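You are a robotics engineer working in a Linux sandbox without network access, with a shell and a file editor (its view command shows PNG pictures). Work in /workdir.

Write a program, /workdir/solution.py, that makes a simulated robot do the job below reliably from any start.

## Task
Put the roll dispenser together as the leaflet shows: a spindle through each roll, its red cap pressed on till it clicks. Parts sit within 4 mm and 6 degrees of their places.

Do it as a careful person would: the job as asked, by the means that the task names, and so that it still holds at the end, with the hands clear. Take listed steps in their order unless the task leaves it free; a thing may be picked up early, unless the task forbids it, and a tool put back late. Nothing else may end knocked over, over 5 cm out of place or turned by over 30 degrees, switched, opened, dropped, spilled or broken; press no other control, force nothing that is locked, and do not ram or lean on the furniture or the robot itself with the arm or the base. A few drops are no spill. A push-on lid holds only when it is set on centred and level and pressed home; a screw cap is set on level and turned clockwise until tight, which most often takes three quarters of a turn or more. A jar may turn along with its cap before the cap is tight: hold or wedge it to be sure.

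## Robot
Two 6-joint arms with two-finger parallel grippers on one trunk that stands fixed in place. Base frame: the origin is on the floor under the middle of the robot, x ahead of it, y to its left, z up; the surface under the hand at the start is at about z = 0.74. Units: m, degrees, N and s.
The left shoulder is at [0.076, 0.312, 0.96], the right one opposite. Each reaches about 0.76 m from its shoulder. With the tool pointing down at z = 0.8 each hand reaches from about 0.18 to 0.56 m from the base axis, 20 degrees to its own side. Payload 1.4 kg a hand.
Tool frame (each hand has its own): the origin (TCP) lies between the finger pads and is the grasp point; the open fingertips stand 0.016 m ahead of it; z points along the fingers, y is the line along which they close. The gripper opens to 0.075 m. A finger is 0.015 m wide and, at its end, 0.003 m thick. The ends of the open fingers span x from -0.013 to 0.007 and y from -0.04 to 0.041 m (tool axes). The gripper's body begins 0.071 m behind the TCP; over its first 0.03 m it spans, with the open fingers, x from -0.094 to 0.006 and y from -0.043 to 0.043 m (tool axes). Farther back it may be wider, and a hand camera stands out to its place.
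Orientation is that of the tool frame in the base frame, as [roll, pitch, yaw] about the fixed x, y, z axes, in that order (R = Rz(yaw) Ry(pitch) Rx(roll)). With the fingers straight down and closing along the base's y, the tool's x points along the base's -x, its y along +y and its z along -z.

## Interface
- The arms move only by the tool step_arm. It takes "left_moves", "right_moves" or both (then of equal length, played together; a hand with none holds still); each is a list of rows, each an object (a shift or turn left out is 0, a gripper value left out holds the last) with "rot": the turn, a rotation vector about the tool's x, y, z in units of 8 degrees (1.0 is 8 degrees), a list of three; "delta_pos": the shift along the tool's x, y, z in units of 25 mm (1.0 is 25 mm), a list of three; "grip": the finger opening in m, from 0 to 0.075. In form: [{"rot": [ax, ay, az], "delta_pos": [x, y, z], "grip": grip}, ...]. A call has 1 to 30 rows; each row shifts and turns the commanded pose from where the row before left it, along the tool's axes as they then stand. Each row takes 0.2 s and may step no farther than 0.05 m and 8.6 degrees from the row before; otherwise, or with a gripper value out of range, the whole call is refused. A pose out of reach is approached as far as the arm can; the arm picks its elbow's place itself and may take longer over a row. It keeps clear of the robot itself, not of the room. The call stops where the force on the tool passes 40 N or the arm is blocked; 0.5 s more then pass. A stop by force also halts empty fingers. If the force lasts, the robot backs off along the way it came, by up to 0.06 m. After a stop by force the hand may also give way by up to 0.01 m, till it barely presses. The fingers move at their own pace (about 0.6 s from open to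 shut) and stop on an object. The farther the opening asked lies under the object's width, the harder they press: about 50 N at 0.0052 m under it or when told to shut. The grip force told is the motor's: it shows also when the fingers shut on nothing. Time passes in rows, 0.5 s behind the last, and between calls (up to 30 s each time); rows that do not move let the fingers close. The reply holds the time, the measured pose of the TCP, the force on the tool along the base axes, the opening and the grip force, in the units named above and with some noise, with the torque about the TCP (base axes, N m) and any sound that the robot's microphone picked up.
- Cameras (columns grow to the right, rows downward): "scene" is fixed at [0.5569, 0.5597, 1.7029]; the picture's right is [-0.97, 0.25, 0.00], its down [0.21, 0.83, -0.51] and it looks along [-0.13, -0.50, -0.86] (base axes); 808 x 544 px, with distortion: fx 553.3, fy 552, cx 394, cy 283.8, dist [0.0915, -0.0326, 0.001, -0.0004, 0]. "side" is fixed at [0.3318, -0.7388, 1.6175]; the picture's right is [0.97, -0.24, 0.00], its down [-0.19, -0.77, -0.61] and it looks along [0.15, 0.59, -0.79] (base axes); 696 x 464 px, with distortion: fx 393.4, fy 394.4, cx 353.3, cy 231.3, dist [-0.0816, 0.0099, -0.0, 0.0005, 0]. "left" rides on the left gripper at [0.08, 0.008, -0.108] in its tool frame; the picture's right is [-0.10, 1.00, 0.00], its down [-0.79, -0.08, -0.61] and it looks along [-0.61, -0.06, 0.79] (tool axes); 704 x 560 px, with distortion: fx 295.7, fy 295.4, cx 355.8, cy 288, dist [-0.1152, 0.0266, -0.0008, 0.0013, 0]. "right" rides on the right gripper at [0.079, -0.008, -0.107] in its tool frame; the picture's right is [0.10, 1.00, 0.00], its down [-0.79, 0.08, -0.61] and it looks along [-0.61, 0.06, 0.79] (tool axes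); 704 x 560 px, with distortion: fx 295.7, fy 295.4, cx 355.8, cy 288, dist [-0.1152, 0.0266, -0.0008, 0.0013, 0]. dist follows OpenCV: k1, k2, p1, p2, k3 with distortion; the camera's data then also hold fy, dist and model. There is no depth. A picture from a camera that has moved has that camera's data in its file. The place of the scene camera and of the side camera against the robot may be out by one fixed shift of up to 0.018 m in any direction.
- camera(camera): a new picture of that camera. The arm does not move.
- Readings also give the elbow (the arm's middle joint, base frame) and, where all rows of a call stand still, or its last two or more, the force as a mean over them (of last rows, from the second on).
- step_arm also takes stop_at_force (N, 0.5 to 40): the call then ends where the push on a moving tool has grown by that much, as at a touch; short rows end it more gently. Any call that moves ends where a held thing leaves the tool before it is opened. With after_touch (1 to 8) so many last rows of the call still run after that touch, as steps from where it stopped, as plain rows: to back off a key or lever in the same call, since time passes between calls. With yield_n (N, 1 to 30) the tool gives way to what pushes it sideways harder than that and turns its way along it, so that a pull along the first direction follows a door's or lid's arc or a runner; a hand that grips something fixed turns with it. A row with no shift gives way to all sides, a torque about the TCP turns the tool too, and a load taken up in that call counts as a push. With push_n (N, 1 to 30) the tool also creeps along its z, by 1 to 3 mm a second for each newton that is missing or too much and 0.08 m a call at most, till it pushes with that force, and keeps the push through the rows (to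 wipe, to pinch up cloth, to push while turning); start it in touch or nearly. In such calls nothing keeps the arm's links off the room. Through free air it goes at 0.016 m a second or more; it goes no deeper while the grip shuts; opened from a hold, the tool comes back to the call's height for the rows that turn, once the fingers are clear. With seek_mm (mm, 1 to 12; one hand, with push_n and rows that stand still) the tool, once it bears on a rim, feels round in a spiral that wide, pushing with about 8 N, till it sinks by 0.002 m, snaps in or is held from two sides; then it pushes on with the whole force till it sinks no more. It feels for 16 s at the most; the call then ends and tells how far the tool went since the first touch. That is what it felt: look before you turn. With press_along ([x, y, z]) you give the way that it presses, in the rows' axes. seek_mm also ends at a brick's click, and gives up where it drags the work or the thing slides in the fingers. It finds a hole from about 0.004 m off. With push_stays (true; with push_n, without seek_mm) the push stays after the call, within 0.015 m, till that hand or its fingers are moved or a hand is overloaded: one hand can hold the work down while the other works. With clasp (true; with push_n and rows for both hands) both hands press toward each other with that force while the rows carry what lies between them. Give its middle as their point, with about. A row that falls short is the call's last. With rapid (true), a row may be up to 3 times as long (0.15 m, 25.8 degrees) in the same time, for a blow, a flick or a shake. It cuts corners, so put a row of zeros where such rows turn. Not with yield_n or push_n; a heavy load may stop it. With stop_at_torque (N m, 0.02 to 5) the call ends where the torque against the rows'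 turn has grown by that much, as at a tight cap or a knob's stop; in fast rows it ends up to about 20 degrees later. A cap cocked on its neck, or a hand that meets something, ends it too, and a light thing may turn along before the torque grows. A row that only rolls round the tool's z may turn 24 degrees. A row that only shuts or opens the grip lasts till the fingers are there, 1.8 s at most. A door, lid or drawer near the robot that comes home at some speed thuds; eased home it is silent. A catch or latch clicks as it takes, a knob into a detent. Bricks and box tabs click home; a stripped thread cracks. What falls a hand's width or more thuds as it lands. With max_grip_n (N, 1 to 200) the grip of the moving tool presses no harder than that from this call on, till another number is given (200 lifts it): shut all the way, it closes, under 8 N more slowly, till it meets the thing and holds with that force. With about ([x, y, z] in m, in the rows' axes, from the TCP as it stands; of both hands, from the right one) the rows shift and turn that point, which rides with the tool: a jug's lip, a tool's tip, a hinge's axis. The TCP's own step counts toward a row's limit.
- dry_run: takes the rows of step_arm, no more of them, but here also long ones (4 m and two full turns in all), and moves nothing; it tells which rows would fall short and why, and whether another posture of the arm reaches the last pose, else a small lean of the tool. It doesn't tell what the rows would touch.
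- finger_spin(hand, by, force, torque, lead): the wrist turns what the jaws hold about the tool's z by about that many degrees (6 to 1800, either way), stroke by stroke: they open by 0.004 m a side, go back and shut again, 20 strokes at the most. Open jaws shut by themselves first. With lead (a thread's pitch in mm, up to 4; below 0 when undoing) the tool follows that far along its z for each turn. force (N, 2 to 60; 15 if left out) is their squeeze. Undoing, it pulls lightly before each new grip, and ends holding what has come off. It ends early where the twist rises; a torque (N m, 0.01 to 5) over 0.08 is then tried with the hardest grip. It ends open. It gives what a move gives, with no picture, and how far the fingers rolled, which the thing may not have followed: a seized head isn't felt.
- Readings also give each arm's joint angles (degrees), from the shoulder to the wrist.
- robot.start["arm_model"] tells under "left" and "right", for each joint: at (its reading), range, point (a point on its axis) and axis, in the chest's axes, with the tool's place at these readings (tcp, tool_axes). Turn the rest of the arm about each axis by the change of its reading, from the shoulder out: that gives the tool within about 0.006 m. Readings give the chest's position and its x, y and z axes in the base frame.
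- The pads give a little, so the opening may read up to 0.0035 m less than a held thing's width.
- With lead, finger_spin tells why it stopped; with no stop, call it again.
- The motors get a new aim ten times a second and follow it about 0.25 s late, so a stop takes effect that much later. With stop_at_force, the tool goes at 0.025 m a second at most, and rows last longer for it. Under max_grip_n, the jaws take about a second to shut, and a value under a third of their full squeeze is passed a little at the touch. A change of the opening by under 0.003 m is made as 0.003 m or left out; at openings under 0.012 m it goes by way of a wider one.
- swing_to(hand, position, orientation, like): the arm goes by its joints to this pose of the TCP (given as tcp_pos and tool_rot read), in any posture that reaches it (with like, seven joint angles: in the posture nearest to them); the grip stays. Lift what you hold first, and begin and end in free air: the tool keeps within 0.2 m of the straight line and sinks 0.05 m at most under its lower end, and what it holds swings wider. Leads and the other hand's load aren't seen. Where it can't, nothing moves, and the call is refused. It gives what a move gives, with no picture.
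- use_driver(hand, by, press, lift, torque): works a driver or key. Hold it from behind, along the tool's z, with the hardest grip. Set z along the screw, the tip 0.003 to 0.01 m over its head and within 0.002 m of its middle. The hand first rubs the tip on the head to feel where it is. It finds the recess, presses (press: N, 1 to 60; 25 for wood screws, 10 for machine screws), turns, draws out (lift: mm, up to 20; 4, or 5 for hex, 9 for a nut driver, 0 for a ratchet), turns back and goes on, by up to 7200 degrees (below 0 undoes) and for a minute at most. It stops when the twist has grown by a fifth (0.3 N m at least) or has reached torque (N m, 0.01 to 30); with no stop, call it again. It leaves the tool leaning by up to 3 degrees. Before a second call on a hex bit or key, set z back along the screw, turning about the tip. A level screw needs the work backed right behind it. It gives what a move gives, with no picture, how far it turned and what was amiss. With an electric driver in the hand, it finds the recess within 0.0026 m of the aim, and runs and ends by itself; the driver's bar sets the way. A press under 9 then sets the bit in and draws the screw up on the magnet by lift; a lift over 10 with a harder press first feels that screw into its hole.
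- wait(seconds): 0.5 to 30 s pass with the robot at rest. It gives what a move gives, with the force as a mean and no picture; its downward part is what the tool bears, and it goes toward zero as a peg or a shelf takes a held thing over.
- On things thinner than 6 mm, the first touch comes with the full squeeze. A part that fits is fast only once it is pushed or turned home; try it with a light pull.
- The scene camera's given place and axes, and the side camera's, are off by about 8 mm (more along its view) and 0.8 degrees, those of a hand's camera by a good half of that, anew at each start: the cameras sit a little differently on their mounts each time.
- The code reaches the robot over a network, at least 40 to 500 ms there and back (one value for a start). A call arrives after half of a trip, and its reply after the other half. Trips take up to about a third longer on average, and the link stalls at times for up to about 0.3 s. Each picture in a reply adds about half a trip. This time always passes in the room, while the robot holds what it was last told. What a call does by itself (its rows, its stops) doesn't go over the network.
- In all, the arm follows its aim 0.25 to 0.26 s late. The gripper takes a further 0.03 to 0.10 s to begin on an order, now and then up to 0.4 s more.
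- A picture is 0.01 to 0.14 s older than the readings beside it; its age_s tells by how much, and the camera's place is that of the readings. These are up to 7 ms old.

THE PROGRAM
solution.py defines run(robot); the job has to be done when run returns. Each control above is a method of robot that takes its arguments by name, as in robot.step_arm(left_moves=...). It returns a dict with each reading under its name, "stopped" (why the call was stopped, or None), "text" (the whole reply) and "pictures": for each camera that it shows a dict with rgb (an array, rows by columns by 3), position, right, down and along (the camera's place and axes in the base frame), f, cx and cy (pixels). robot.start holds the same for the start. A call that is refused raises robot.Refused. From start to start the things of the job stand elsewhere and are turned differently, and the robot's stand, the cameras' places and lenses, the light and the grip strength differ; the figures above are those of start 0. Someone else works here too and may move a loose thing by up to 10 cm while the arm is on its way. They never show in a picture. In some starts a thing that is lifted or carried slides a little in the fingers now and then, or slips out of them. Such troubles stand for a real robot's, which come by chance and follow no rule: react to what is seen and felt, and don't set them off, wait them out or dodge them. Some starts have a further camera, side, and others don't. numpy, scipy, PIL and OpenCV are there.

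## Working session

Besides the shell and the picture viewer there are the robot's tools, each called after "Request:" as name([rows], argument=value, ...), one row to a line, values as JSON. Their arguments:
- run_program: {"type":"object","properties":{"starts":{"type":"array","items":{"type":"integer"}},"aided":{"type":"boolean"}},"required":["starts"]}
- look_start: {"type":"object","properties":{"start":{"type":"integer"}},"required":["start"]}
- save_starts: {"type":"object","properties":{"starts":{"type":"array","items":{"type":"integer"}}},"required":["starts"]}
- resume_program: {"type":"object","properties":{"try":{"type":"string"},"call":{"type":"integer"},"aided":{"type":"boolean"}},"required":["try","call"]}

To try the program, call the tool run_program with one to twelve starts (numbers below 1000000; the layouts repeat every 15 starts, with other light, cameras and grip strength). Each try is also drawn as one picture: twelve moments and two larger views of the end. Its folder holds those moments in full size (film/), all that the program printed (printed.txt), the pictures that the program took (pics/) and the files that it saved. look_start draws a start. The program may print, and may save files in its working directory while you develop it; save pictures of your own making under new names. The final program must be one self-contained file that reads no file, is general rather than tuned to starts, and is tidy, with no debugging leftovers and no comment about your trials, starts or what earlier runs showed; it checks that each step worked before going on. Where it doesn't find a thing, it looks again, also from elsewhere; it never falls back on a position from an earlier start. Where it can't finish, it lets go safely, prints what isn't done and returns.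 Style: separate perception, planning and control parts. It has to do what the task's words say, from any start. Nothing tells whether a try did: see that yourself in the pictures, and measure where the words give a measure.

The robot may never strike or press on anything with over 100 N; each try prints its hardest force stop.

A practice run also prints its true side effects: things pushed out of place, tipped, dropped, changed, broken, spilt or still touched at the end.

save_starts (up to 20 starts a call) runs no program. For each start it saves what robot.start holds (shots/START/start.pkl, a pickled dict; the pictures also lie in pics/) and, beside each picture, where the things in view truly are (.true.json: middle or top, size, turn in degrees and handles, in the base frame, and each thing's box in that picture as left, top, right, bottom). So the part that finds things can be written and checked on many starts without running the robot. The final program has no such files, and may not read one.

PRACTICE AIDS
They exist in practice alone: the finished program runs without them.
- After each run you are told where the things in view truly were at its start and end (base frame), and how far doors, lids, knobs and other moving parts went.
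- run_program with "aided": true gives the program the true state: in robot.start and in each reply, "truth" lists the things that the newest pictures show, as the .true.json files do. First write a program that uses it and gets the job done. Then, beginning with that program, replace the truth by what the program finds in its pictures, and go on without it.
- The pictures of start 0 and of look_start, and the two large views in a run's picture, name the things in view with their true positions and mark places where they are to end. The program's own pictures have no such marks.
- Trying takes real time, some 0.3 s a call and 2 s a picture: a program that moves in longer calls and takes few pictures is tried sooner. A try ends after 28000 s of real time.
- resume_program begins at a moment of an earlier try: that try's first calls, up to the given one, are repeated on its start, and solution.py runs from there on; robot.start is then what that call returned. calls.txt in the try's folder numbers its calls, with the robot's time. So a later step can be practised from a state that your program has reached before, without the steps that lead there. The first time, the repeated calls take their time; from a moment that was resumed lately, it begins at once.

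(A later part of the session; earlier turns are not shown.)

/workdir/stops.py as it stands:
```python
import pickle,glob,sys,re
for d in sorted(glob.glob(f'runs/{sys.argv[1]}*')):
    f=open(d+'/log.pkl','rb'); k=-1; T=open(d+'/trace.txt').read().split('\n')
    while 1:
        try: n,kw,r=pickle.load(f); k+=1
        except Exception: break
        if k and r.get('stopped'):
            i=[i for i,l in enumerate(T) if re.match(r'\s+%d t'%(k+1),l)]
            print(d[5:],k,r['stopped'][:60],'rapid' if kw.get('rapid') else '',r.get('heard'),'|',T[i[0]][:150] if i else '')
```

```bash
cd /workdir && ls && ls runs 2>/dev/null | tail -20; python3 chk.py 036; python3 stops.py 036; wc -l src/*.py
```

```text
a.txt
a0.pkl
a0.txt
a1.pkl
a1.txt
a2.txt
b.txt
b2.txt
build.py
c1.txt
c2.txt
chk.py
crop.py
dev.py
e1.py
e2.py
e3.py
e4.py
e5.py
e6.py
e7.py
e8.py
ed.py
ends
ends_012_start32.pkl
ends_012_start33.pkl
f0.txt
f0_old.txt
f1.txt
f1_old.txt
fake.py
fall.sh
fallen
finger.pkl
fit4b.pkl
fj1.txt
lg.py
mont.py
mount2.pkl
o0.txt
o1.txt
old
pics
pk.py
pr.py
pr2.py
recA.txt
recB.txt
res_012_start32.pkl
res_012_start33.pkl
rl.py
runs
shots
solution.py
sp.pkl
src
start0
stops.py
t1.py
t10.py
t11.py
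t12.py
t13.py
t14.py
t15.py
t16.py
t17.py
t18.py
t19.py
t2.py
t20.py
t21.py
t22.py
t23.py
t24.py
t25.py
t26.py
t27.py
t28.py
t29.py
t3.py
t30.py
t31.py
t32.py
t33.py
t34.py
t35.py
t36.py
t37.py
t38.py
t39.py
t4.py
t40.py
t41.py
t42.py
t43.py
t44.py
t45.py
t46.py
t47.py
t48.py
t49.py
t5.py
t50.py
t51.py
t52.py
t53.py
t54.py
t55.py
t56.py
t57.py
t58.py
t59.py
t6.py
t60.py
t61.py
t62.py
t63.py
t64.py
t65.py
t66.py
t67.py
t68.py
t69.py
t7.py
t70.py
t71.py
t72.py
t73.py
t74.py
t75.py
t76.py
t77.py
t78.py
t8.py
t80.py
t81.py
t82.py
t83.py
t84.py
t85.py
t86.py
t87.py
t87b.py
t88.py
t89.py
t9.py
t90.py
t91.py
t92.py
t93.py
t94.py
top.py
tops.pkl
tr.py
v
zoom.py
034_start117
034_start119
035_start138
035_start140
035_start142
035_start146
035_start147
035_start149
036_start150
036_start151
036_start152
036_start153
036_start154
036_start155
036_start156
036_start158
036_start159
036_start160
036_start163
036_start164
036_start150 n 10 worst 2.1 | baki -0.1,1.0 | clin -0.3,1.5 | food -1.7,1.1 | spin 0.0,1.2 | spin 0.1,-0.2 | spin 0.6,0.4 | bar -0.8,0.2 | cap 0.5,0.1 | cap 0.3,0.5 | cap 0.0,0.9
036_start151 n 10 worst 3.2 | baki -1.1,-0.3 | clin 1.1,1.1 | food -2.8,1.6 | spin -0.2,0.5 | spin 0.5,0.0 | spin 0.6,1.5 | bar -0.0,0.1 | cap 0.0,1.0 | cap 0.6,0.8 | cap 0.2,0.2
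036_start152 n 10 worst 1.7 | baki 0.1,0.7 | clin -1.1,1.2 | food 1.6,0.3 | spin 0.9,0.6 | spin 0.6,-0.0 | spin 1.1,0.1 | bar -0.0,0.4 | cap 0.2,0.1 | cap 0.8,-0.2 | cap 0.0,0.5
036_start153 n 10 worst 2.3 | baki -1.4,0.8 | clin -1.8,1.4 | food 0.5,0.5 | spin -0.0,-0.4 | spin -0.5,0.2 | spin -0.4,0.2 | bar -1.0,0.4 | cap -0.5,0.5 | cap -0.0,-0.0 | cap -0.5,-0.4
036_start154 n 10 worst 1.3 | baki 0.3,-0.1 | clin 0.2,0.5 | food 1.3,0.4 | spin 0.4,0.1 | spin 0.3,0.4 | spin 0.2,0.8 | bar 0.8,-0.3 | cap 0.7,0.5 | cap 0.7,0.8 | cap 0.8,0.1
036_start155 n 10 worst 336.2 | baki 1.0,-0.4 | clin -0.3,0.5 | food -1.5,1.4 | spin 0.4,0.9 | spin -0.2,0.6 | spin 0.3,-0.0 | bar -2.2,335.9 z-15 yaw-14 | cap 0.1,0.7 | cap -0.1,0.6 | cap 0.4,0.1
036_start156 n 10 worst 1.8 | baki 0.8,-0.1 | clin -1.8,-0.3 | food 0.0,0.7 | spin -0.1,0.2 | spin -0.4,0.6 | spin -0.3,-1.1 | bar -0.6,0.2 | cap -0.5,-0.0 | cap -0.1,-0.8 | cap 0.1,0.5
036_start158 n 10 worst 1.5 | baki 0.1,0.0 | clin 0.3,-0.2 | food 0.2,0.5 | spin 1.2,0.6 | spin 1.4,0.3 | spin 0.6,-0.2 | bar -0.5,-0.2 | cap 0.7,-0.2 | cap 1.4,0.3 | cap 1.2,0.6
036_start159 n 10 worst 1.5 | baki -1.2,0.8 | clin -0.3,0.3 | food 0.6,-0.3 | spin 0.8,0.3 | spin 0.5,0.5 | spin -0.1,0.9 | bar 0.3,-0.8 | cap 0.7,0.9 | cap -0.0,0.5 | cap 0.2,0.3
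036_start160 n 10 worst 1.3 | baki -0.8,-1.0 | clin -0.1,1.0 | food -0.4,1.0 | spin 0.2,0.0 | spin -0.1,0.0 | spin 0.6,0.0 | bar 0.5,0.0 | cap 0.6,0.4 | cap 0.2,0.4 yaw-5 | cap -0.1,-0.6
036_start163 n 10 worst 2.2 | baki -0.7,1.3 | clin -0.5,1.5 | food -1.2,1.9 | spin -0.5,-0.1 | spin 0.2,0.2 | spin 0.4,0.4 | bar 0.1,1.1 | cap -0.4,0.3 | cap 0.6,0.8 | cap -0.3,-0.5
036_start164 n 10 worst 1.4 | baki 1.0,-0.9 | clin 0.7,1.1 | food 1.4,0.2 | spin 0.2,0.1 | spin -0.1,-1.1 | spin -0.1,0.0 | bar -0.2,-0.5 | cap 0.3,0.4 | cap 0.3,-0.7 | cap -0.0,-0.7
036_start150 68 stopped in row 5 (left hand): the held thing left the tool;   None |   69 t113 fetch>lift>line L n5 at[693 292 820] F[-1 -1  0] w0.5 lead[0 0 0 0 0 0] push0   
036_start150 85 stopped in row 5 (left hand): the held thing left the tool;   None |   86 t143 fetch>lift>line L n5 at[688 288 828] F[-3 -1  0] w0.0 lead[0 0 0 0 0 0] push0   
036_start151 325 stopped in row 1 (right hand): the arm was blocked; the comm  None |   326 t476 push_on>press>exert L n2 at[527 414 778] F[1 4 5] w27.0 lead[0 0 0 0 0 0] push0 on frame [-122.2   16.5   32.3] [57.3 -0.8  0.2]  
036_start151 330 stopped in row 1 (left hand): the force on the tool passed i rapid snap |   331 t482 push_on>press>exert L n1 at[528 409 777] F[1 4 8] w27.0 lead[0 0 0 0 0 0] push0 on frame [-117.7   18.9   31.3] [57.3 -1.3  0.1]  
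036_start152 80 stopped in row 7 (left hand): the held thing left the tool;   None |   81 t128 line_up>go>travel L n25 at[454 139 854] F[-1  0  0] w0.0 lead[0 0 0 0 0 0] push0   
036_start154 368 stopped in row 4 (right hand): the force on the tool passed   None |   369 t586 method>fit_bar>line R n4 at[ 254 -168  793] F[ 0  0 -1] w19.2 lead[0 0 0 0 0 0] push0 on frame [-88.5 -90.3  40.7] [ 91.5 -90.9  41.4]  
036_start155 386 stopped in row 6 (right hand): the held thing left the tool;  None |   387 t624 line_up>go>travel R n22 at[ 495 -213  857] F[-1  0  0] w0.0 lead[0 0 0 0 0 0] push0   
036_start158 267 stopped in row 2 (right hand): the arm was blocked; the comm  None |   268 t388 push_on>press>exert L n2 at[466 432 779] F[0 2 4] w26.9 lead[0 0 0 0 0 0] push0 on frame [-124.6  -43.7   33.1] [57.3 -0.3  0.3]  
036_start158 271 stopped in row 8 (right hand): the arm was blocked; the comm  None |   272 t394 push_on>press>exert L n8 at[466 431 779] F[3 5 6] w26.9 lead[0 0 0 0 0 0] push0 on frame [-124.   -43.    32.9] [57.3 -0.7 -0.3]  
036_start158 289 stopped in row 2 (right hand): the arm was blocked; the comm  None |   290 t414 push_on>press>exert L n2 at[466 432 779] F[1 3 4] w26.9 lead[0 0 0 0 0 0] push0 on frame [-124.4  -43.1   33.3] [57.3 -0.7 -0.4]  
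036_start158 294 stopped in row 1 (left hand): the force on the tool passed i rapid None |   295 t420 push_on>press>exert L n1 at[466 431 778] F[-1  5  7] w26.9 lead[0 0 0 0 0 0] push0 on frame [-123.8  -42.6   32.3] [57.3 -1.5 -1.5]  
036_start158 308 stopped in row 2 (right hand): the arm was blocked; the comm  None |   309 t436 push_on>press>exert L n2 at[466 432 780] F[0 2 0] w26.9 lead[0 0 0 0 0 0] push0 on frame [-125.1  -43.    34.3] [57.3 -0.2 -0.5]  
036_start158 313 stopped in row 1 (left hand): the force on the tool passed i rapid snap |   314 t443 push_on>press>exert L n1 at[466 431 779] F[3 6 6] w26.9 lead[0 0 0 0 0 0] push0 on frame [-124.1  -42.4   32.6] [57.3 -0.8 -1.6]  
036_start158 353 stopped in row 2 (right hand): the arm was blocked; the comm  None |   354 t484 press>relax>exert L n2 at[523 412 782] F[2 4 4] w26.9 lead[0 0 0 0 0 0] push0 on frame [-124.1   17.6   33.7] [57.3 -0.1 -0.9]  
036_start160 85 stopped in row 5 (left hand): the held thing left the tool;   None |   86 t137 fetch>lift>line L n5 at[522 543 826] F[0 0 0] w11.9 lead[0 0 0 0 0 0] push0   
036_start163 58 stopped in row 5 (left hand): the held thing left the tool;   None |   59 t99 fetch>lift>line L n5 at[652 272 830] F[ 1 -1  1] w0.0 lead[0 0 0 0 0 0] push0   
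   135 src/a_geom.py
    81 src/b_kin.py
   287 src/c_shape.py
   233 src/d_belief.py
   210 src/e_view.py
   519 src/f_eyes.py
   259 src/g_plan.py
   340 src/h_work.py
   200 src/i_arms.py
   300 src/j_hands.py
   497 src/k_job.py
     2 src/l_run.py
   105 src/x_dev.py
    11 src/y_drop.py
    15 src/y_pull.py
    19 src/z_exp134.py
  3213 total
```

```bash
cd /workdir && cat src/k_job.py
```

```text
# ======================================================================================
# The job
# ======================================================================================
MOST_STEPS, MOST_FAILURES = 70, 6
# How far a part may lie off its place: at first, and in the end. The part of the frame's weight that a hand bears.
WELL_PLACED, JUST_PLACED, FRAME_SHARE = 2.5 * MM, 3.2 * MM, 7.5
# The forces that press a cap on, and the share of them that bears down to keep the spindle in its slots.
PRESSES, HARD_PRESSES, PRESS_DIP = (4, 8, 12, 16, 19, 22, 25, 28, 31), (32, 36, 40), 0.22
# Drawn back this far, a spindle leaves too little of its tip for the cap; and this far, it leaves the far slot.
TIP_TOO_SHORT, TIP_INSIDE = 11 * MM, 20 * MM
SPINDLE_ENDS = ((-SPINDLE_HALF, 0, 0), (KNOB_FACE, 0, 0))
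BAR_HOLES = ((-0.09, 0, 0), (0.09, 0, 0))
# The bar is a little higher than it is wide, which the jaws' opening shows.
BAR_ON_ITS_SIDE = 0.0204
Step = namedtuple('Step', 'title work')


class Job(Handler):
    """Does the leaflet's steps in their order, always the first one that isn't done."""

    def __init__(self, robot):
        super().__init__(robot)
        self.site, self.adjusted = None, dict.fromkeys(ROLLS + SPINDLES, 0)

    def open_steps(self):
        belief = self.belief
        lost = [name for name in ('frame', *belief.fallen) if not belief.knows(name)]
        steps = [Step(f'finding the {name}', functools.partial(self.find, name)) for name in lost]
        if not self.frame_is_placed():
            steps.append(Step('setting up the frame', self.place_frame))
        for cradle, name in enumerate(ROLLS):
            if not belief.seated([name], cradle):
                steps.append(Step(f'laying in the {name}', functools.partial(self.seat_roll, cradle)))
            steps += self.adjustments(cradle, WELL_PLACED, most_tries=3)
        for names, work in ((SPINDLES, self.fit_spindle), (CAPS, self.fit_cap)):
            steps += [Step(f'fitting {name}', work) for name in names[3 - len(self.open_cradles(names)):]]
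        if belief.parent.get('bar') != 'frame':
            steps.append(Step('fitting the guide bar', self.fit_bar))
        return steps + [step for cradle in range(3) for step in self.adjustments(cradle, JUST_PLACED)]

    def off_place(self, cradle, limit):
        """The roll or the spindle of a cradle, where it lies farther than this from its place along the axis."""
        belief = self.belief
        roll, spindle = belief.seated([ROLLS[cradle]], cradle), belief.seated(SPINDLES, cradle)
        return ([roll] * bool(roll and abs(belief.local[roll][0, 3]) > limit)
                + [spindle] * bool(spindle and belief.local[spindle][0, 3] > SPINDLE_HOME + max(limit, 3 * MM)))

    def adjustments(self, cradle, limit, most_tries=np.inf):
        return [Step(f'bringing the {name} to its place', functools.partial(self.adjust, name, cradle))
                for name in self.off_place(cradle, limit) if self.adjusted[name] < most_tries]

    def open_cradles(self, names):
        return [cradle for cradle in range(3) if not self.belief.seated(names, cradle)]

    def unfitted(self, names):
        """Those of the things that aren't in the frame yet; it looks for one if it knows of none."""
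        names = [name for name in names if self.belief.parent.get(name) != 'frame']
        if not names:
            raise Trouble('a part sits in the wrong place on the frame')
        if not any(map(self.belief.knows, names)):
            self.find(names[0])
        return [name for name in names if self.belief.knows(name)]

    def run(self):
        failures, checked = Counter(), False
        self.attempt(self.begin)
        for _ in range(MOST_STEPS):
            steps = self.open_steps()
            step = steps[0] if steps else Step('the last look', self.inspect)
            if checked and not steps or failures[step.title] >= MOST_FAILURES:
                break
            worked = self.attempt(step.work)
            if not worked:
                failures[step.title] += 1
                self.clear_hands()
                self.attempt(self.take_stock)
            checked = worked and not steps
        self.clear_hands()
        left = dict.fromkeys(step.title for step in self.open_steps())
        print('Not done: ' + ', '.join(left) if left else 'The dispenser is put together.')

    @staticmethod
    def attempt(work, *arguments):
        """Returns whether the work went through; no fault may end the program with the hands in the work."""
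        try:
            work(*arguments)
            return True
        except Exception as trouble:
            print(f'Setback: {trouble}')
            return False

    def begin(self):
        for camera in (*self.fixed_cameras, *HANDS):
            picture = self.robot.start['pictures'][camera]
            self.eyes.see(camera, picture, self.arms.reading(camera) if camera in HANDS else None)
        self.look_from_afar()
        self.survey()
        self.look_from_afar()
        self.need('frame', 'rest', *ROLLS, 'bar', *CAPS)

    def inspect(self):
        self.look_over(self.belief.pose('frame')[:3, 3])
        self.look_from_afar()

    def take_stock(self):
        """After a setback; whatever has fallen then needs a near look."""
        for camera in self.fixed_cameras:
            self.look(camera)
        for name in self.belief.fallen:
            self.belief.forget(name)

    def clear_hands(self):
        """Lets go of what is only held fast, lays down what is carried, and takes the hands out of the way."""
        hands = sorted(HANDS, key=lambda hand: bool(self.belief.load(hand)))
        for action, hand in itertools.product((self.empty_hand, self.park), hands):
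            self.attempt(action, hand)

    def empty_hand(self, hand):
        belief, name = self.belief, self.belief.load(hand)
        self.arms.exert({hand: NO_PUSH})
        if name and name != 'frame' and belief.knows('frame'):
            try:
                return self.lay_down(hand, spot_station(belief, name, [belief.pose('frame')]))
            except Trouble:
                name = belief.load(hand)
        if name:
            self.set_down_here(hand, name)
        if name or belief.pose(hand)[2, 3] < TABLE + 0.075:
            self.let_go(hand, float(np.clip(belief.opening[hand] + 0.012, END_RELEASE, OPEN)))
        return None

    def set_down_here(self, hand, name):
        """Lowers the load till it touches what is under it."""
        belief, start = self.belief, self.belief.pose(hand)
        drop = belief.pose(name)[2, 3] - stance(name)[2, 3]
        belief.let_fall(name)
        for depth in np.arange(0.01, drop + 0.01, 0.01):
            self.arms.line(hand, shifted(start, EZ * -min(depth, drop)), speed=0.05)
            if self.arms.miss(hand, shifted(start, EZ * -min(depth, drop))) > 5 * MM:
                break

    def in_frame(self, name):
        return self.belief.relative(name, 'frame')[0]

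    def fix_to_frame(self, name, place):
        self.belief.put(name, 'frame', place, spread((2.5, 1, 1), 0.6))

    def line_up(self, hand, place, camera, points, sag=0.0):
        """Brings the load, which may sag in the fingers by some degrees, to a place on the frame by sight."""
        belief, checked = self.belief, False
        for _ in range(4):
            self.go(hand, self.tool_at(hand, place), beside_other=camera != hand)
            load = belief.load(hand)
            belief.loosen(load, sag ** 2 * grip_play(belief.local[load], (1, 0.1, 0.5), (0.1, 1, 0.25)))
            if not self.look(camera, ['frame']) & {'frame', *belief.children('frame')} and not checked:
                self.find('frame')
                checked = True
            self.need('frame')
            if self.load_miss(hand, place, points) < 0.008:
                return self.settle_load(hand, place, 1.5 * MM, points)
        raise Trouble(f'the {belief.load(hand)} does not line up with the frame')

    def tool_at(self, hand, place):
        return self.tool_for(hand, self.belief.pose('frame') @ place)

    def load_miss(self, hand, place, points=((0, 0, 0),)):
        """How far the worst of these points of the load is from where the place on the frame would have it."""
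        return norm(apply(self.in_frame(self.belief.load(hand)), points) - apply(place, points), axis=1).max()

    def settle_load(self, hand, place, tolerance, points=((0, 0, 0),)):
        held = apply(self.belief.local[self.belief.load(hand)], points)
        self.arms.settle(hand, self.tool_at(hand, place), tolerance, held)

    def feel_for(self, hand, across, is_in):
        """Rubs a load that bears on a rim round in ever wider circles, till it is in."""
        for radius in (2.5 * MM, 4.5 * MM):
            if not is_in():
                tool, angles = self.belief.pose(hand), np.arange(13) * np.pi / 6
                circle = np.c_[np.cos(angles), np.sin(angles)] @ self.belief.pose('frame')[:3, across].T * radius
                self.arms.line(hand, *(shifted(tool, shift) for shift in circle), tool, speed=0.025)

    def route_on_frame(self, hand, station):
        return inverse(self.belief.pose('frame')) @ self.route(hand, station)

    # ---- the frame ----
    def frame_is_placed(self):
        if self.site is None or not self.belief.knows('frame'):
            return False
        twist = twist_between(self.site, self.belief.pose('frame'))
        return bool(self.belief.children('frame')) or norm(twist[:2]) < 0.03 and abs(twist[5]) < 8 * DEG

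    def place_frame(self):
        """Brings the frame nearer to its site, or shifts a thing that is in its way."""
        belief = self.belief
        if self.site is None:
            self.site = belief.pose('frame') if belief.children('frame') else choose_site(belief)
            return
        slide = plan_slide(belief, self.site)
        if slide.in_the_way:
            self.shift(slide.in_the_way[0], slide.way)
            return
        hand = self.take('frame', *FITTING['frame'], lambda: [slide_station(plan_slide(belief, self.site))])
        slide = plan_slide(belief, self.site)
        grasp = hand and belief.relative(hand, 'frame')[0]
        choice = hand and not slide.in_the_way and keep_grasp(belief, hand, grasp, [slide_station(slide)])
        if not choice:
            self.site = None
            raise Trouble('the frame cannot be slid to its site')
        self.slide_frame(hand, slide_station(slide).places[choice.picks[0], ::-1])

    def slide_frame(self, hand, way):
        """The hand bears most of the weight, while the far edge stays on the table."""
        belief, arms = self.belief, self.arms
        belief.grasped('frame', hand)
        local = belief.local['frame']
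        tools = way @ inverse(local)
        arms.exert({hand: Push(EZ * FRAME_SHARE, local[:3, 3] * (0, 0.55, 0))})
        arms.line(hand, *shifted(tools, EZ * 0.003), speed=0.06)
        arms.settle(hand, shifted(tools[-1], EZ * 0.003), 4 * MM, TOOL_POINTS)
        arms.exert({hand: NO_PUSH})
        arms.line(hand, flat_pose(0, 0, tools[-1, 2, 3] - belief.pose(hand)[2, 3], 0) @ belief.pose(hand), ease=True)
        belief.laid_down('frame')
        self.let_go(hand, HOLDS['frame'].opening)
        self.confirm(hand, 'frame')

    # ---- the rolls ----
    def seat_roll(self, cradle):
        belief, arms, name = self.belief, self.arms, ROLLS[cradle]

        def station():
            return seat_station(belief, name, on_axis(cradle, up=0.002))
        hand = self.fetch(name, lambda: [station()])
        seat, above = self.route_on_frame(hand, station())
        self.line_up(hand, above, hand, ((-0.1, 0, 0), (0.1, 0, 0)))
        for height, speed in ((0.022, 0.06), (0.008, 0.05), (-0.002, 0.04)):
            arms.line(hand, self.tool_at(hand, shifted(seat, EZ * height)), speed=speed)
            if self.load_miss(hand, shifted(seat, EZ * height), ((-0.1, 0, 0), (0.1, 0, 0))) > 9 * MM:
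                arms.line(hand, self.tool_at(hand, above))
                raise Trouble(f'the {name} does not go down into its cradle')
        self.leave(hand, name, cradle)

    def leave(self, hand, name, cradle):
        """Lets go of a roll or a spindle that lies in its cradle."""
        x = self.in_frame(name)[0, 3]
        self.fix_to_frame(name, on_axis(cradle, x if name in ROLLS else max(x, SPINDLE_STOP)))
        self.let_go(hand, ROLL_RELEASE if name in ROLLS else END_RELEASE)
        self.confirm(hand, name)

    def adjust(self, name, cradle):
        """Moves a roll or a spindle along its cradle."""
        belief = self.belief
        self.adjusted[name] += 1
        if name in SPINDLES and belief.local[name][0, 3] > TIP_INSIDE:
            self.refit_spindle(name, cradle)
        elif hand := self.take(name, *FITTING[name], lambda: []):
            way = belief.pose('frame')[:3, 0] * ((0.0 if name in ROLLS else SPINDLE_STOP) - belief.local[name][0, 3])
            belief.grasped(name, hand)
            tool = shifted(belief.pose(hand), way + EZ * 0.5 * MM)
            self.arms.line(hand, tool, speed=0.02)
            self.arms.settle(hand, tool, 1 * MM if name in ROLLS else 2 * MM)
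            self.leave(hand, name, cradle)
        if name in self.off_place(cradle, JUST_PLACED):
            raise Trouble(f'the {name} is not at its place yet')

    # ---- the spindles ----
    def choose_part(self, names, station):
        """The part and the cradle that go together most easily; where none do, it makes room."""
        belief = self.belief
        for _ in range(4):
            parts = self.unfitted(names)
            pairs = list(itertools.product(parts, self.open_cradles(names)))
            choices = [choose_grasp(belief, *FITTING[name], [pick_station(belief, name), station(belief, name, cradle)])
                       for name, cradle in pairs]
            if any(choices):
                return min(zip(choices, pairs), key=lambda entry: entry[0].cost if entry[0] else np.inf)[1]
            frame = belief.pose('frame')
            movable = loose_things(belief) + belief.children('rest')
            blocking = [name for name in movable if in_lanes(belief, frame, name)]
            targets = [station(belief, parts[0], cradle) for cradle in self.open_cradles(names)]
            targets = [target for target in targets if choose_grasp(belief, *FITTING[parts[0]], [target])]
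            if targets:
                self.shift(parts[0], [frame], targets[:1])
            elif blocking:
                self.shift(blocking[0], [frame])
        raise Trouble(f'the {names[0].split()[0]}s cannot be brought to the frame')

    def fit_spindle(self):
        belief = self.belief
        name, cradle = self.choose_part(SPINDLES, lane_station)
        self.fetch(name, lambda: [lane_station(belief, name, cradle)])
        self.thread(name, cradle)

    def refit_spindle(self, name, cradle):
        if self.take(name, *FITTING[name], lambda: [lane_station(self.belief, name, cradle)]):
            self.belief.grasped(name, 'right')
            self.draw_out(self.lane(name, cradle))
            self.thread(name, cradle)

    def lane(self, name, cradle):
        return Lane(*self.route_on_frame('right', lane_station(self.belief, name, cradle)))

    def thread(self, name, cradle):
        """Puts the spindle in the right hand through the walls' slots and its roll."""
        belief = self.belief
        for aside in (0, 15, -15, 0):
            lane, through = self.lane(name, cradle), False
            self.aim_spindle(lane, aside)
            try:
                through = self.enter(lane) and self.push_home(lane)
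            finally:
                if not through and belief.load('right'):
                    self.draw_out(lane)
            if through:
                belief.loosen(ROLLS[cradle], spread((3, 0, 0), 0))
                belief.loosen('frame', lying(2, 0.7))
                return self.leave('right', name, cradle)
        raise Trouble('the spindle does not go through its roll')

    def aim_spindle(self, lane, aside):
        """The left hand's camera finds the tip from the caps' side, then across its last view, till two views agree."""
        belief, name = self.belief, self.belief.load('right')

        def rays(azimuths, tilts):
            return downward(heading(belief.pose('frame')) + np.array(azimuths) * DEG, tilts)
        if not (self.watch_tip(lane, rays((aside - 10, aside, aside + 10), (48, 55, 62)))
                or self.watch_tip(lane, rays(range(-40, 41, 20), (40, 50, 60, 68)))):
            raise Trouble('the left hand finds no place to watch from')
        self.line_up('right', lane.raised, 'left', SPINDLE_ENDS, sag=4)
        for _ in range(3):
            tip = apply(belief.local[name], SPINDLE_ENDS[0])
            last = unit(apply(belief.pose('right'), tip) - belief.pose('camera left')[:3, 3])
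            others = rays(range(-90, 91, 15), (12, 24, 36, 48))
            if self.watch_tip(lane, others[others @ last < np.cos(27 * DEG)]):
                self.line_up('right', lane.raised, 'left', SPINDLE_ENDS)
            if norm(apply(belief.local[name], SPINDLE_ENDS[0]) - tip) < 6 * MM:
                break

    def watch_tip(self, lane, rays):
        """Returns whether the left hand found a view along one of the rays, clear of the right hand's way."""
        belief = self.belief
        points = [*apply(lane.raised, SPINDLE_ENDS), *lattice((0, WALL), CRADLES, [AXIS_HEIGHT])]
        places = lane.home, lane.before_far_slot, lane.deep, lane.midway, lane.raised
        targets, tools = apply(belief.pose('frame'), points), [self.tool_at('right', place) for place in places]
        postures = belief.joints_for('right', [*tools, backed(tools[0], HOVER), belief.pose('right')])[0]
        view = plan_view(belief, ['left'], targets, rays, (0.22, 0.26, 0.3), postures)
        if view:
            self.go(*view, OPEN, beside_other=True)
        return view is not None

    def slide(self, place, speed=0.025):
        """Moves the spindle; returns whether it got there. Where its tip bumps, the hand lags and nods."""
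        try:
            self.arms.line('right', self.tool_at('right', place), speed=speed)
        except Crowded:
            self.park('left')
            self.arms.line('right', self.tool_at('right', place), speed=speed)
        tip, knob = apply(self.in_frame(self.belief.load('right')), SPINDLE_ENDS) - apply(place, SPINDLE_ENDS)
        return knob[0] < 4.5 * MM and abs(tip[1]) < 8 * MM and tip[2] > -8 * MM

    def enter(self, lane):
        """Returns whether the tip went through the near wall and along the roll's core."""
        self.slide(lane.start, 0.05)
        self.settle_load('right', lane.start, 1.5 * MM, SPINDLE_ENDS)
        return (all(map(self.slide, (lane.in_slot, lane.sunk, lane.at_core, lane.entered)))
                and all(self.slide(place, 0.06) for place in (lane.midway, lane.deep, lane.before_far_slot)))

    def push_home(self, lane):
        """Returns whether the tip found the far slot; where it bumps, it backs off and aims a little aside."""
        for aside, up in ((0, 0), (0, 4), (3.5, 2), (-3.5, 2), (0, 8), (0, -4)):
            before, *steps = (with_tip_moved(place, np.array([0, aside, up]) * MM) for place in lane[3:0:-1])
            self.settle_load('right', before, 2 * MM, SPINDLE_ENDS)
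            if all(map(self.slide, steps)):
                self.slide(shifted(lane.home, EX * (SPINDLE_STOP - SPINDLE_HOME - 0.002)))
                return True
            self.arms.line('right', self.tool_at('right', lane.before_far_slot), speed=0.04, ease=True)
            self.look('left')
        return False

    def draw_out(self, lane):
        x = self.in_frame(self.belief.load('right'))[0, 3]
        places = [place for place in lane[:-2] if place[0, 3] > x] + [lane.start, lane.raised]
        self.arms.line('right', *(self.tool_at('right', place) for place in places), speed=0.06, ease=True)

    # ---- the caps ----
    def fit_cap(self):
        belief = self.belief
        for name in self.unfitted(CAPS):
            self.tell_mouth(name)
        name, cradle = self.choose_part(CAPS, cap_station)
        spindle = belief.seated(SPINDLES, cradle)
        self.fetch(name, lambda: [cap_station(belief, name, cradle)])
        if self.in_frame(name)[0, 3] > CAP_START:
            self.go('left', self.tool_at('left', self.route_on_frame('left', cap_station(belief, name, cradle))[-1]))
        self.hold_knob(spindle)
        clicked = self.press_cap(name, cradle, spindle)
        self.let_go('right', END_RELEASE)
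        belief.loosen('frame', lying(6, 2))
        if not clicked:
            belief.mouth_votes[name] = 0.0
            raise Trouble('the cap does not click on')
        self.confirm('left', name)

    def hold_knob(self, spindle):
        """The right hand holds the spindle against the push."""
        belief = self.belief
        ready = self.approach(spindle, lambda _: any_grasp(belief, *FITTING[spindle], [pick_station(belief, spindle)]))
        if ready is None:
            raise Trouble('the right hand cannot reach the knob')
        if self.in_frame(spindle)[0, 3] > TIP_TOO_SHORT:
            raise Trouble(f'the {spindle} does not stand out far enough for its cap')
        self.close_in(*ready, spindle)
        belief.loosen(spindle, spread((1, 0.7, 0.7), 0.3))

    def press_cap(self, name, cradle, spindle):
        """Returns whether the cap clicked on; the left hand has then let go of it."""
        belief, arms = self.belief, self.arms
        home, start, above = self.route_on_frame('left', cap_station(belief, name, cradle))
        self.go('left', self.tool_at('left', above), beside_other=True)
        for aside, up in ((0, 0), (0, 0), (0, 3), (0, -3), (3, 0), (-3, 0)):
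            arms.line('left', self.tool_at('left', start), speed=0.05, ease=True)
            seen = self.look('left', ['frame'])
            if name not in seen or not seen & {'frame', *belief.children('frame')}:
                break
            x = self.in_frame(spindle)[0, 3]
            tip = on_axis(cradle, x - SPINDLE_HALF)[:3, 3] + np.array([0, aside, up]) * MM
            near, on = (pose(tip + EX * way, home[:3, :3]) for way in (-CAP_HALF - 0.006, -0.001))
            arms.line('left', self.tool_at('left', near), speed=0.03)
            self.settle_load('left', near, 0.8 * MM)
            if self.push_on(name, on):
                self.fix_to_frame(name, on_axis(cradle, x + CAP_HOME - SPINDLE_HOME))
                self.let_go('left', END_RELEASE)
                return True
            arms.line('left', self.tool_at('left', start), speed=0.05, ease=True)
            arms.drop_stale_lead('left')
            arms.line('left', self.tool_at('left', start), self.tool_at('left', above), speed=0.05)
        arms.line('left', self.tool_at('left', above), speed=0.05)
        return False

    def push_on(self, name, place):
        """Slides the cap onto the tip and presses ever harder; returns whether it clicked.

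        The robot keeps up only so much of a push, so the last resort is a short sharp one.
        """
        belief, arms = self.belief, self.arms
        clicks, knob, axis = arms.clicks, belief.pose('right')[:3, 3], belief.pose('frame')[:3, 0]

        def shortfall():
            return place[0, 3] - self.in_frame(name)[0, 3] + (belief.pose('right')[:3, 3] - knob) @ axis

        def pushes(force):
            return {'left': Push((axis - EZ * PRESS_DIP) * force, belief.local[name][:3, 3]),
                    'right': Push((-axis - EZ * PRESS_DIP) * force, np.zeros(3))}

        def press(*forces):
            if shortfall() < 6.5 * MM:
                for force in forces:
                    if arms.clicks > clicks or arms.exert(pushes(force), sharply=force in HARD_PRESSES):
                        break
                arms.relax()
            return arms.clicks > clicks

        def most(forces, is_possible):
            return max((force for force in forces if is_possible(pushes(force))), default=forces[0])
        arms.line('left', self.tool_at('left', place), speed=0.02)
        self.feel_for('left', [1, 2], lambda: shortfall() < 4.5 * MM)
        return press(*PRESSES) or press(most(PRESSES, arms.can_keep), most(HARD_PRESSES, arms.have_room))

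    # ---- the guide bar ----
    def fit_bar(self):
        belief, arms = self.belief, self.arms
        hand = self.fetch('bar', lambda: [seat_station(belief, 'bar', BAR_SEAT)])
        if belief.opening[hand] > BAR_ON_ITS_SIDE:
            self.lay_down(hand, tipping_station(belief, 'bar'))
            raise Trouble('the guide bar lay on its side')
        seat, above = self.route_on_frame(hand, seat_station(belief, 'bar', BAR_SEAT))
        self.line_up(hand, above, hand, BAR_HOLES)

        def height():
            return apply(self.in_frame('bar'), BAR_HOLES)[:, 2].max() - seat[2, 3]
        for x, y in ((0, 0), (0, 0), (3, 0), (-3, 0), (0, 3), (0, -3)):
            near, over, on = (shifted(seat, np.array([x, y, z]) * MM) for z in (26, 21, 5))
            arms.line(hand, self.tool_at(hand, near), speed=0.05, ease=True)
            self.look(hand)
            arms.line(hand, self.tool_at(hand, over), speed=0.03)
            self.settle_load(hand, over, 0.8 * MM, BAR_HOLES)
            arms.line(hand, self.tool_at(hand, on), speed=0.025)
            self.feel_for(hand, [0, 1], lambda: height() < 10.5 * MM)
            if height() < 10.5 * MM:
                arms.line(hand, shifted(belief.pose(hand), EZ * -(height() + 0.002)), speed=0.025)
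                self.look(hand)
                if height() < 7 * MM:
                    self.fix_to_frame('bar', BAR_SEAT)
                    self.let_go(hand, BAR_RELEASE)
                    self.confirm(hand, 'bar')
                    return
        arms.line(hand, self.tool_at(hand, above), ease=True)
        raise Trouble('the guide bar does not go onto its pegs')
```

```bash
cd /workdir && cat src/j_hands.py
```

```text
# ======================================================================================
# Control: looking, taking and laying down
# ======================================================================================
PARKING = {hand: pose((0.27, 0.42 * SIDE[hand], 0.97), TOOL_DOWN) for hand in HANDS}
SURVEY = [(hand, pose((x, y * SIDE[hand], z), tool_turn(*np.multiply(angles, (SIDE[hand], 1, SIDE[hand])) * DEG)))
          for hand in ('right', 'left')
          for x, y, z, *angles in ((0.36, 0.36, 0.95, 0, 10, 0), (0.40, 0.12, 0.93, -25, 20, 50))]


class Handler:
    """The skills that all steps of the job share."""

    def __init__(self, robot):
        self.robot, self.belief = robot, Belief()
        self.eyes, self.arms = Eyes(self.belief), Arms(robot, self.belief)
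        self.fixed_cameras = [name for name in FIXED_CAMERAS if name in robot.start['pictures']]

    # ---- moving ----
    def go(self, hand, tool, opening=None, beside_other=False):
        """Brings a hand to a pose; the other one makes way unless they are to work together."""
        belief, arms, other = self.belief, self.arms, OTHER[hand]
        if arms.miss(hand, tool) < 0.015 and (opening is None or abs(opening - belief.opening[hand]) < 3 * MM):
            return arms.settle(hand, tool, points=TOOL_POINTS)
        if not beside_other and norm(belief.pose(other)[:2, 3] - tool[:2, 3]) < 0.33:
            self.park(other)
        way = arms.way_to(hand, tool, opening)
        if way is None and not beside_other:
            self.park(other)
            way = arms.way_to(hand, tool, opening)
        if way is None:
            raise Trouble(f'the {hand} hand has no clear way')
        try:
            return arms.travel(hand, way, opening)
        except Crowded:
            if beside_other or arms.miss(other, PARKING[other]) < 0.03:
                raise
            self.park(other)
            return self.go(hand, tool, opening, beside_other=True)

    def park(self, hand):
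        """Takes an empty hand out of the way; where the other arm hems it in, that one goes first."""
        try:
            self.retire(hand)
        except Crowded:
            self.retire(OTHER[hand])
            self.retire(hand)

    def retire(self, hand):
        if self.arms.miss(hand, PARKING[hand]) > 0.03 and not self.belief.load(hand):
            way = self.arms.way_to(hand, PARKING[hand])
            self.arms.travel(hand, way or [self.arms.joints_for(hand, PARKING[hand])], speed=0.19 if way else 0.08)

    def back_off(self, hand, distance=HOVER):
        """Draws the fingers back as far as the joints allow, or else upward."""
        tool = self.belief.pose(hand)
        ways = [[backed(tool, along), shifted(backed(tool, along), EZ * up)]
                for along, up in ((distance, 0), (0.03, distance - 0.03), (0.0, distance), (0.03, 0))]
        rooms = [min(self.belief.joints_for(hand, way)[1].min(), 0) for way in ways]
        self.arms.line(hand, *ways[np.argmax(rooms)], ease=True)

    # ---- looking ----
    def look(self, camera, wanted=()):
        """Returns the things seen. A hand may still be coming to rest, so its picture is retaken if it doesn't fit."""
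        seen = self.glance(camera, wanted, camera in HANDS)
        if seen is None:
            self.arms.rest(2)
            seen = self.glance(camera, wanted, False)
        return seen

    def glance(self, camera, wanted, choosy):
        picture = self.robot.camera(camera=camera)['pictures'][camera]
        return self.eyes.see(camera, picture, self.arms.reading(camera) if camera in HANDS else None, wanted, choosy)

    def look_from_afar(self):
        for hand in HANDS:
            self.park(hand)
        return set().union(*map(self.look, self.fixed_cameras))

    def free_hands(self):
        return [hand for hand in HANDS if not self.belief.load(hand)]

    def look_at(self, targets, rays, wanted=(), distances=(0.2, 0.26, 0.32)):
        """Looks at some points with a free hand's camera, along one of the rays."""
        view = plan_view(self.belief, self.free_hands(), np.array(targets), rays, distances)
        if view is None:
            return set()
        self.go(*view, OPEN)
        return self.look(view[0], wanted)

    def look_over(self, point, wanted=(), tilts=(15, 35), distances=(0.26, 0.32)):
        """Looks down on the table round a point."""
        targets = np.r_[point[:2], TABLE] + np.vstack([np.zeros(3), lattice((-0.1, 0.1), (-0.1, 0.1), [0])])
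        return self.look_at(targets, downward(np.arange(8) * np.pi / 4, tilts), wanted, distances)

    def survey(self, wanted=None):
        """Looks over the table with each free hand, which also shows how its joints' readings are off."""
        for hand, tool in SURVEY:
            if hand in self.free_hands() and not (wanted and self.belief.knows(wanted)):
                if self.belief.joints_for(hand, tool)[1] > 0 and Space(self.belief, hand).hand_gaps(tool, OPEN) > 0.02:
                    self.go(hand, tool, OPEN)
                    self.look(hand)

    def find(self, name):
        """Looks for a thing that isn't where it was believed to be, from one place after another."""
        belief = self.belief
        if (self.look_for_fallen if name in belief.fallen else self.look_for_moved)(name):
            return
        belief.forget(name)
        self.look_from_afar()
        self.survey(name)
        if not belief.knows(name):
            belief.let_fall(name)
            raise Trouble(f'the {name} is nowhere to be seen')

    def look_for_moved(self, name):
        """Returns whether it saw the thing; a part on the frame counts as there till its place shows empty."""
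        belief = self.belief
        if any(name in self.look(camera, [name]) for camera in self.fixed_cameras):
            return True
        place = belief.pose(name)[:3, 3] if belief.knows(name) else belief.lost_at.get(name)
        return place is not None and name in self.look_over(place, [name]) or belief.parent.get(name) == 'frame'

    def look_for_fallen(self, name):
        """The same for a part that may lie anyhow: the far cameras only tell where to take a near look."""
        belief = self.belief
        belief.forget(name)
        self.look_from_afar()
        belief.forget(name)
        seen_at, fell_at = belief.lost_at[name], belief.fallen[name]
        for place, tilts in ((seen_at, (0, 15)), (fell_at, (25,)), (seen_at, (35, 50))):
            belief.lost_at[name] = place
            if name in self.look_over(place, [name], tilts, (0.33, 0.38)):
                return True
        return False

    def confirm(self, hand, name):
        """Returns whether a near look shows a thing, and else finds it; a loose cap may then stand on end."""
        if name in self.look(hand, [name]):
            return True
        if name in CAPS and self.belief.parent.get(name) is None:
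            self.belief.let_fall(name)
        self.find(name)
        return False

    def need(self, *names):
        for name in names:
            if not self.belief.knows(name):
                self.find(name)

    def tell_mouth(self, name):
        """Looks at a loose cap's ends till it is plain which one is open."""
        belief = self.belief
        for tilts in ((50, 60), (35, 45), (55, 65)):
            if name not in lying_about(belief, CAPS) or belief.mouth_votes[name] >= 0.6:
                return
            cap = belief.pose(name)
            azimuths = heading(cap) + np.array([-20, 0, 20, 160, 180, 200]) * DEG
            self.look_at([cap[:3, 3]], downward(azimuths, tilts), [name])
        belief.mouth_votes[name] = max(belief.mouth_votes[name], 0.6 * belief.knows(name))

    # ---- taking ----
    def approach(self, name, plan):
        """Hovers over a thing till the plan, given the last one, agrees with what the hand's camera shows."""
        belief, choice, looked, doubted = self.belief, None, None, False
        for _ in range(7):
            self.tell_mouth(name)
            self.need(name, 'frame')
            choice = plan(choice)
            if choice is None:
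                return None
            tool = pick_station(belief, name).places[choice.picks[0], 0] @ choice.grasp
            if looked == choice.hand and self.arms.miss(choice.hand, backed(tool, HOVER)) < 0.012:
                return choice.hand, tool
            self.go(choice.hand, backed(tool, HOVER), pick_station(belief, name).opening)
            looked = choice.hand
            if doubted:
                self.look(choice.hand, [name])
            else:
                doubted = not self.confirm(choice.hand, name)
        raise Trouble(f'the {name} does not stay where it is seen')

    def take(self, name, hands, grasps, targets, choose=choose_grasp):
        """Grips a thing in a way that suits the stations that it goes to; returns the hand, or None if none does."""
        belief = self.belief

        def plan(last):
            stations = [pick_station(belief, name), *targets()]
            kept = last and keep_grasp(belief, last.hand, last.grasp, stations)
            return kept or choose(belief, hands, grasps, stations)
        ready = self.approach(name, plan)
        if ready is None:
            return None
        hand, tool = ready
        self.close_in(hand, tool, name)
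        return hand

    def close_in(self, hand, tool, name):
        """Goes down onto a thing and shuts the fingers on it; where a finger lands on it, it looks and aims anew."""
        belief, arms, hold = self.belief, self.arms, HOLDS[name]
        place, opening, down = belief.pose(name)[:3, 3], belief.opening[hand], self.descend(hand, tool)
        if not down and name in self.look(hand, [name]) and norm(belief.pose(name)[:3, 3] - place) < 0.012:
            down = self.descend(hand, shifted(tool, belief.pose(name)[:3, 3] - place))
        if down and -4 * MM < arms.grip(hand, 0.0, hold.force) - hold.width < 3 * MM:
            return
        self.let_go(hand, opening)
        raise Trouble(f'the {hand} hand did not get hold of the {name}')

    def descend(self, hand, tool):
        """Returns whether the open fingers got down to the pose freely; if not, it draws them back a little."""
        arms, near = self.arms, backed(tool, 0.03)
        arms.line(hand, near, speed=0.07)
        arms.settle(hand, near, 3 * MM)
        arms.line(hand, tool, speed=0.06)
        if arms.miss(hand, tool) < 7 * MM:
            arms.settle(hand, tool)
            if arms.thrust(hand) < 15:
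                return True
        arms.line(hand, near, ease=True)
        return False

    def lift(self, hand, name, height=0.06):
        self.belief.grasped(name, hand)
        tool = self.belief.pose(hand)
        if self.belief.joints_for(hand, shifted(tool, EZ * height))[1] > 0:
            self.arms.line(hand, shifted(tool, EZ * 0.02), shifted(tool, EZ * height), speed=0.07)
        else:
            self.arms.line(hand, shifted(backed(tool, 0.01), EZ * 0.01), backed(tool, height), speed=0.07)

    def fetch(self, name, targets):
        """Takes a thing up for fitting; one that lies awkwardly is first laid down elsewhere."""
        for _ in range(3):
            hand = self.take(name, *FITTING[name], targets)
            if hand:
                self.lift(hand, name)
                return hand
            self.shift(name, [self.belief.pose('frame')], targets())
        raise Trouble(f'no grasp fits the {name}')

    def shift(self, name, sites, targets=()):
        """Lays a thing on its side at a free spot that is clear of the frame's work at the sites."""
        on_end = stands_on_end(self.belief, name)

        def station():
            return tipping_station(self.belief, name) if on_end else spot_station(self.belief, name, sites, targets)
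        spots = station()
        hand = self.take(name, HANDS, TIPPING if on_end else SHIFTING[name], lambda: [spots], any_grasp)
        if hand:
            self.lift(hand, name)
            self.lay_down(hand, station())
        else:
            self.hook(name)

    def hook(self, name):
        """Draws a thing that no grasp reaches nearer with the shut fingers."""
        for step in range(3):
            plan = plan_hook(self.belief, name)
            if plan is None:
                raise Trouble(f'the {name} is out of reach')
            hand, first, last = plan
            if step and self.arms.miss(hand, backed(first, HOVER)) < 0.012:
                break
            self.go(hand, backed(first, HOVER), OPEN)
            self.look(hand, [name])
        self.go(hand, backed(first, HOVER), OPEN)
        self.arms.grip(hand, 0.0)
        self.arms.line(hand, backed(first, 0.03), first, speed=0.05)
        self.arms.settle(hand, first)
        self.arms.line(hand, last, speed=0.04)
        self.arms.line(hand, shifted(last, (first - last)[:3, 3] * 0.1))
        self.back_off(hand)
        self.belief.forget(name)
        self.find(name)

    # ---- laying down ----
    def route(self, hand, station):
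        """The station's row of poses that suits the way in which the hand holds its load."""
        name = self.belief.load(hand)
        choice = keep_grasp(self.belief, hand, upright_grasp(self.belief.local[name]), [station])
        if choice is None:
            raise Trouble(f'the {name} cannot be brought there as it is held')
        return station.places[choice.picks[0]]

    def tool_for(self, hand, place):
        """The tool's pose that brings its load to a place."""
        return place @ upright_grasp(self.belief.local[self.belief.load(hand)])

    def lay_down(self, hand, spots):
        belief, name = self.belief, self.belief.load(hand)
        spot, above = self.route(hand, spots)
        self.go(hand, self.tool_for(hand, above))
        self.look(hand)
        self.arms.line(hand, self.tool_for(hand, shifted(spot, EZ * 0.012)))
        self.arms.line(hand, self.tool_for(hand, shifted(spot, EZ * -0.002)), speed=0.04)
        belief.laid_down(name)
        self.let_go(hand, spots.opening)
        self.confirm(hand, name)

    def let_go(self, hand, opening):
        self.arms.grip(hand, opening)
        self.back_off(hand)
```

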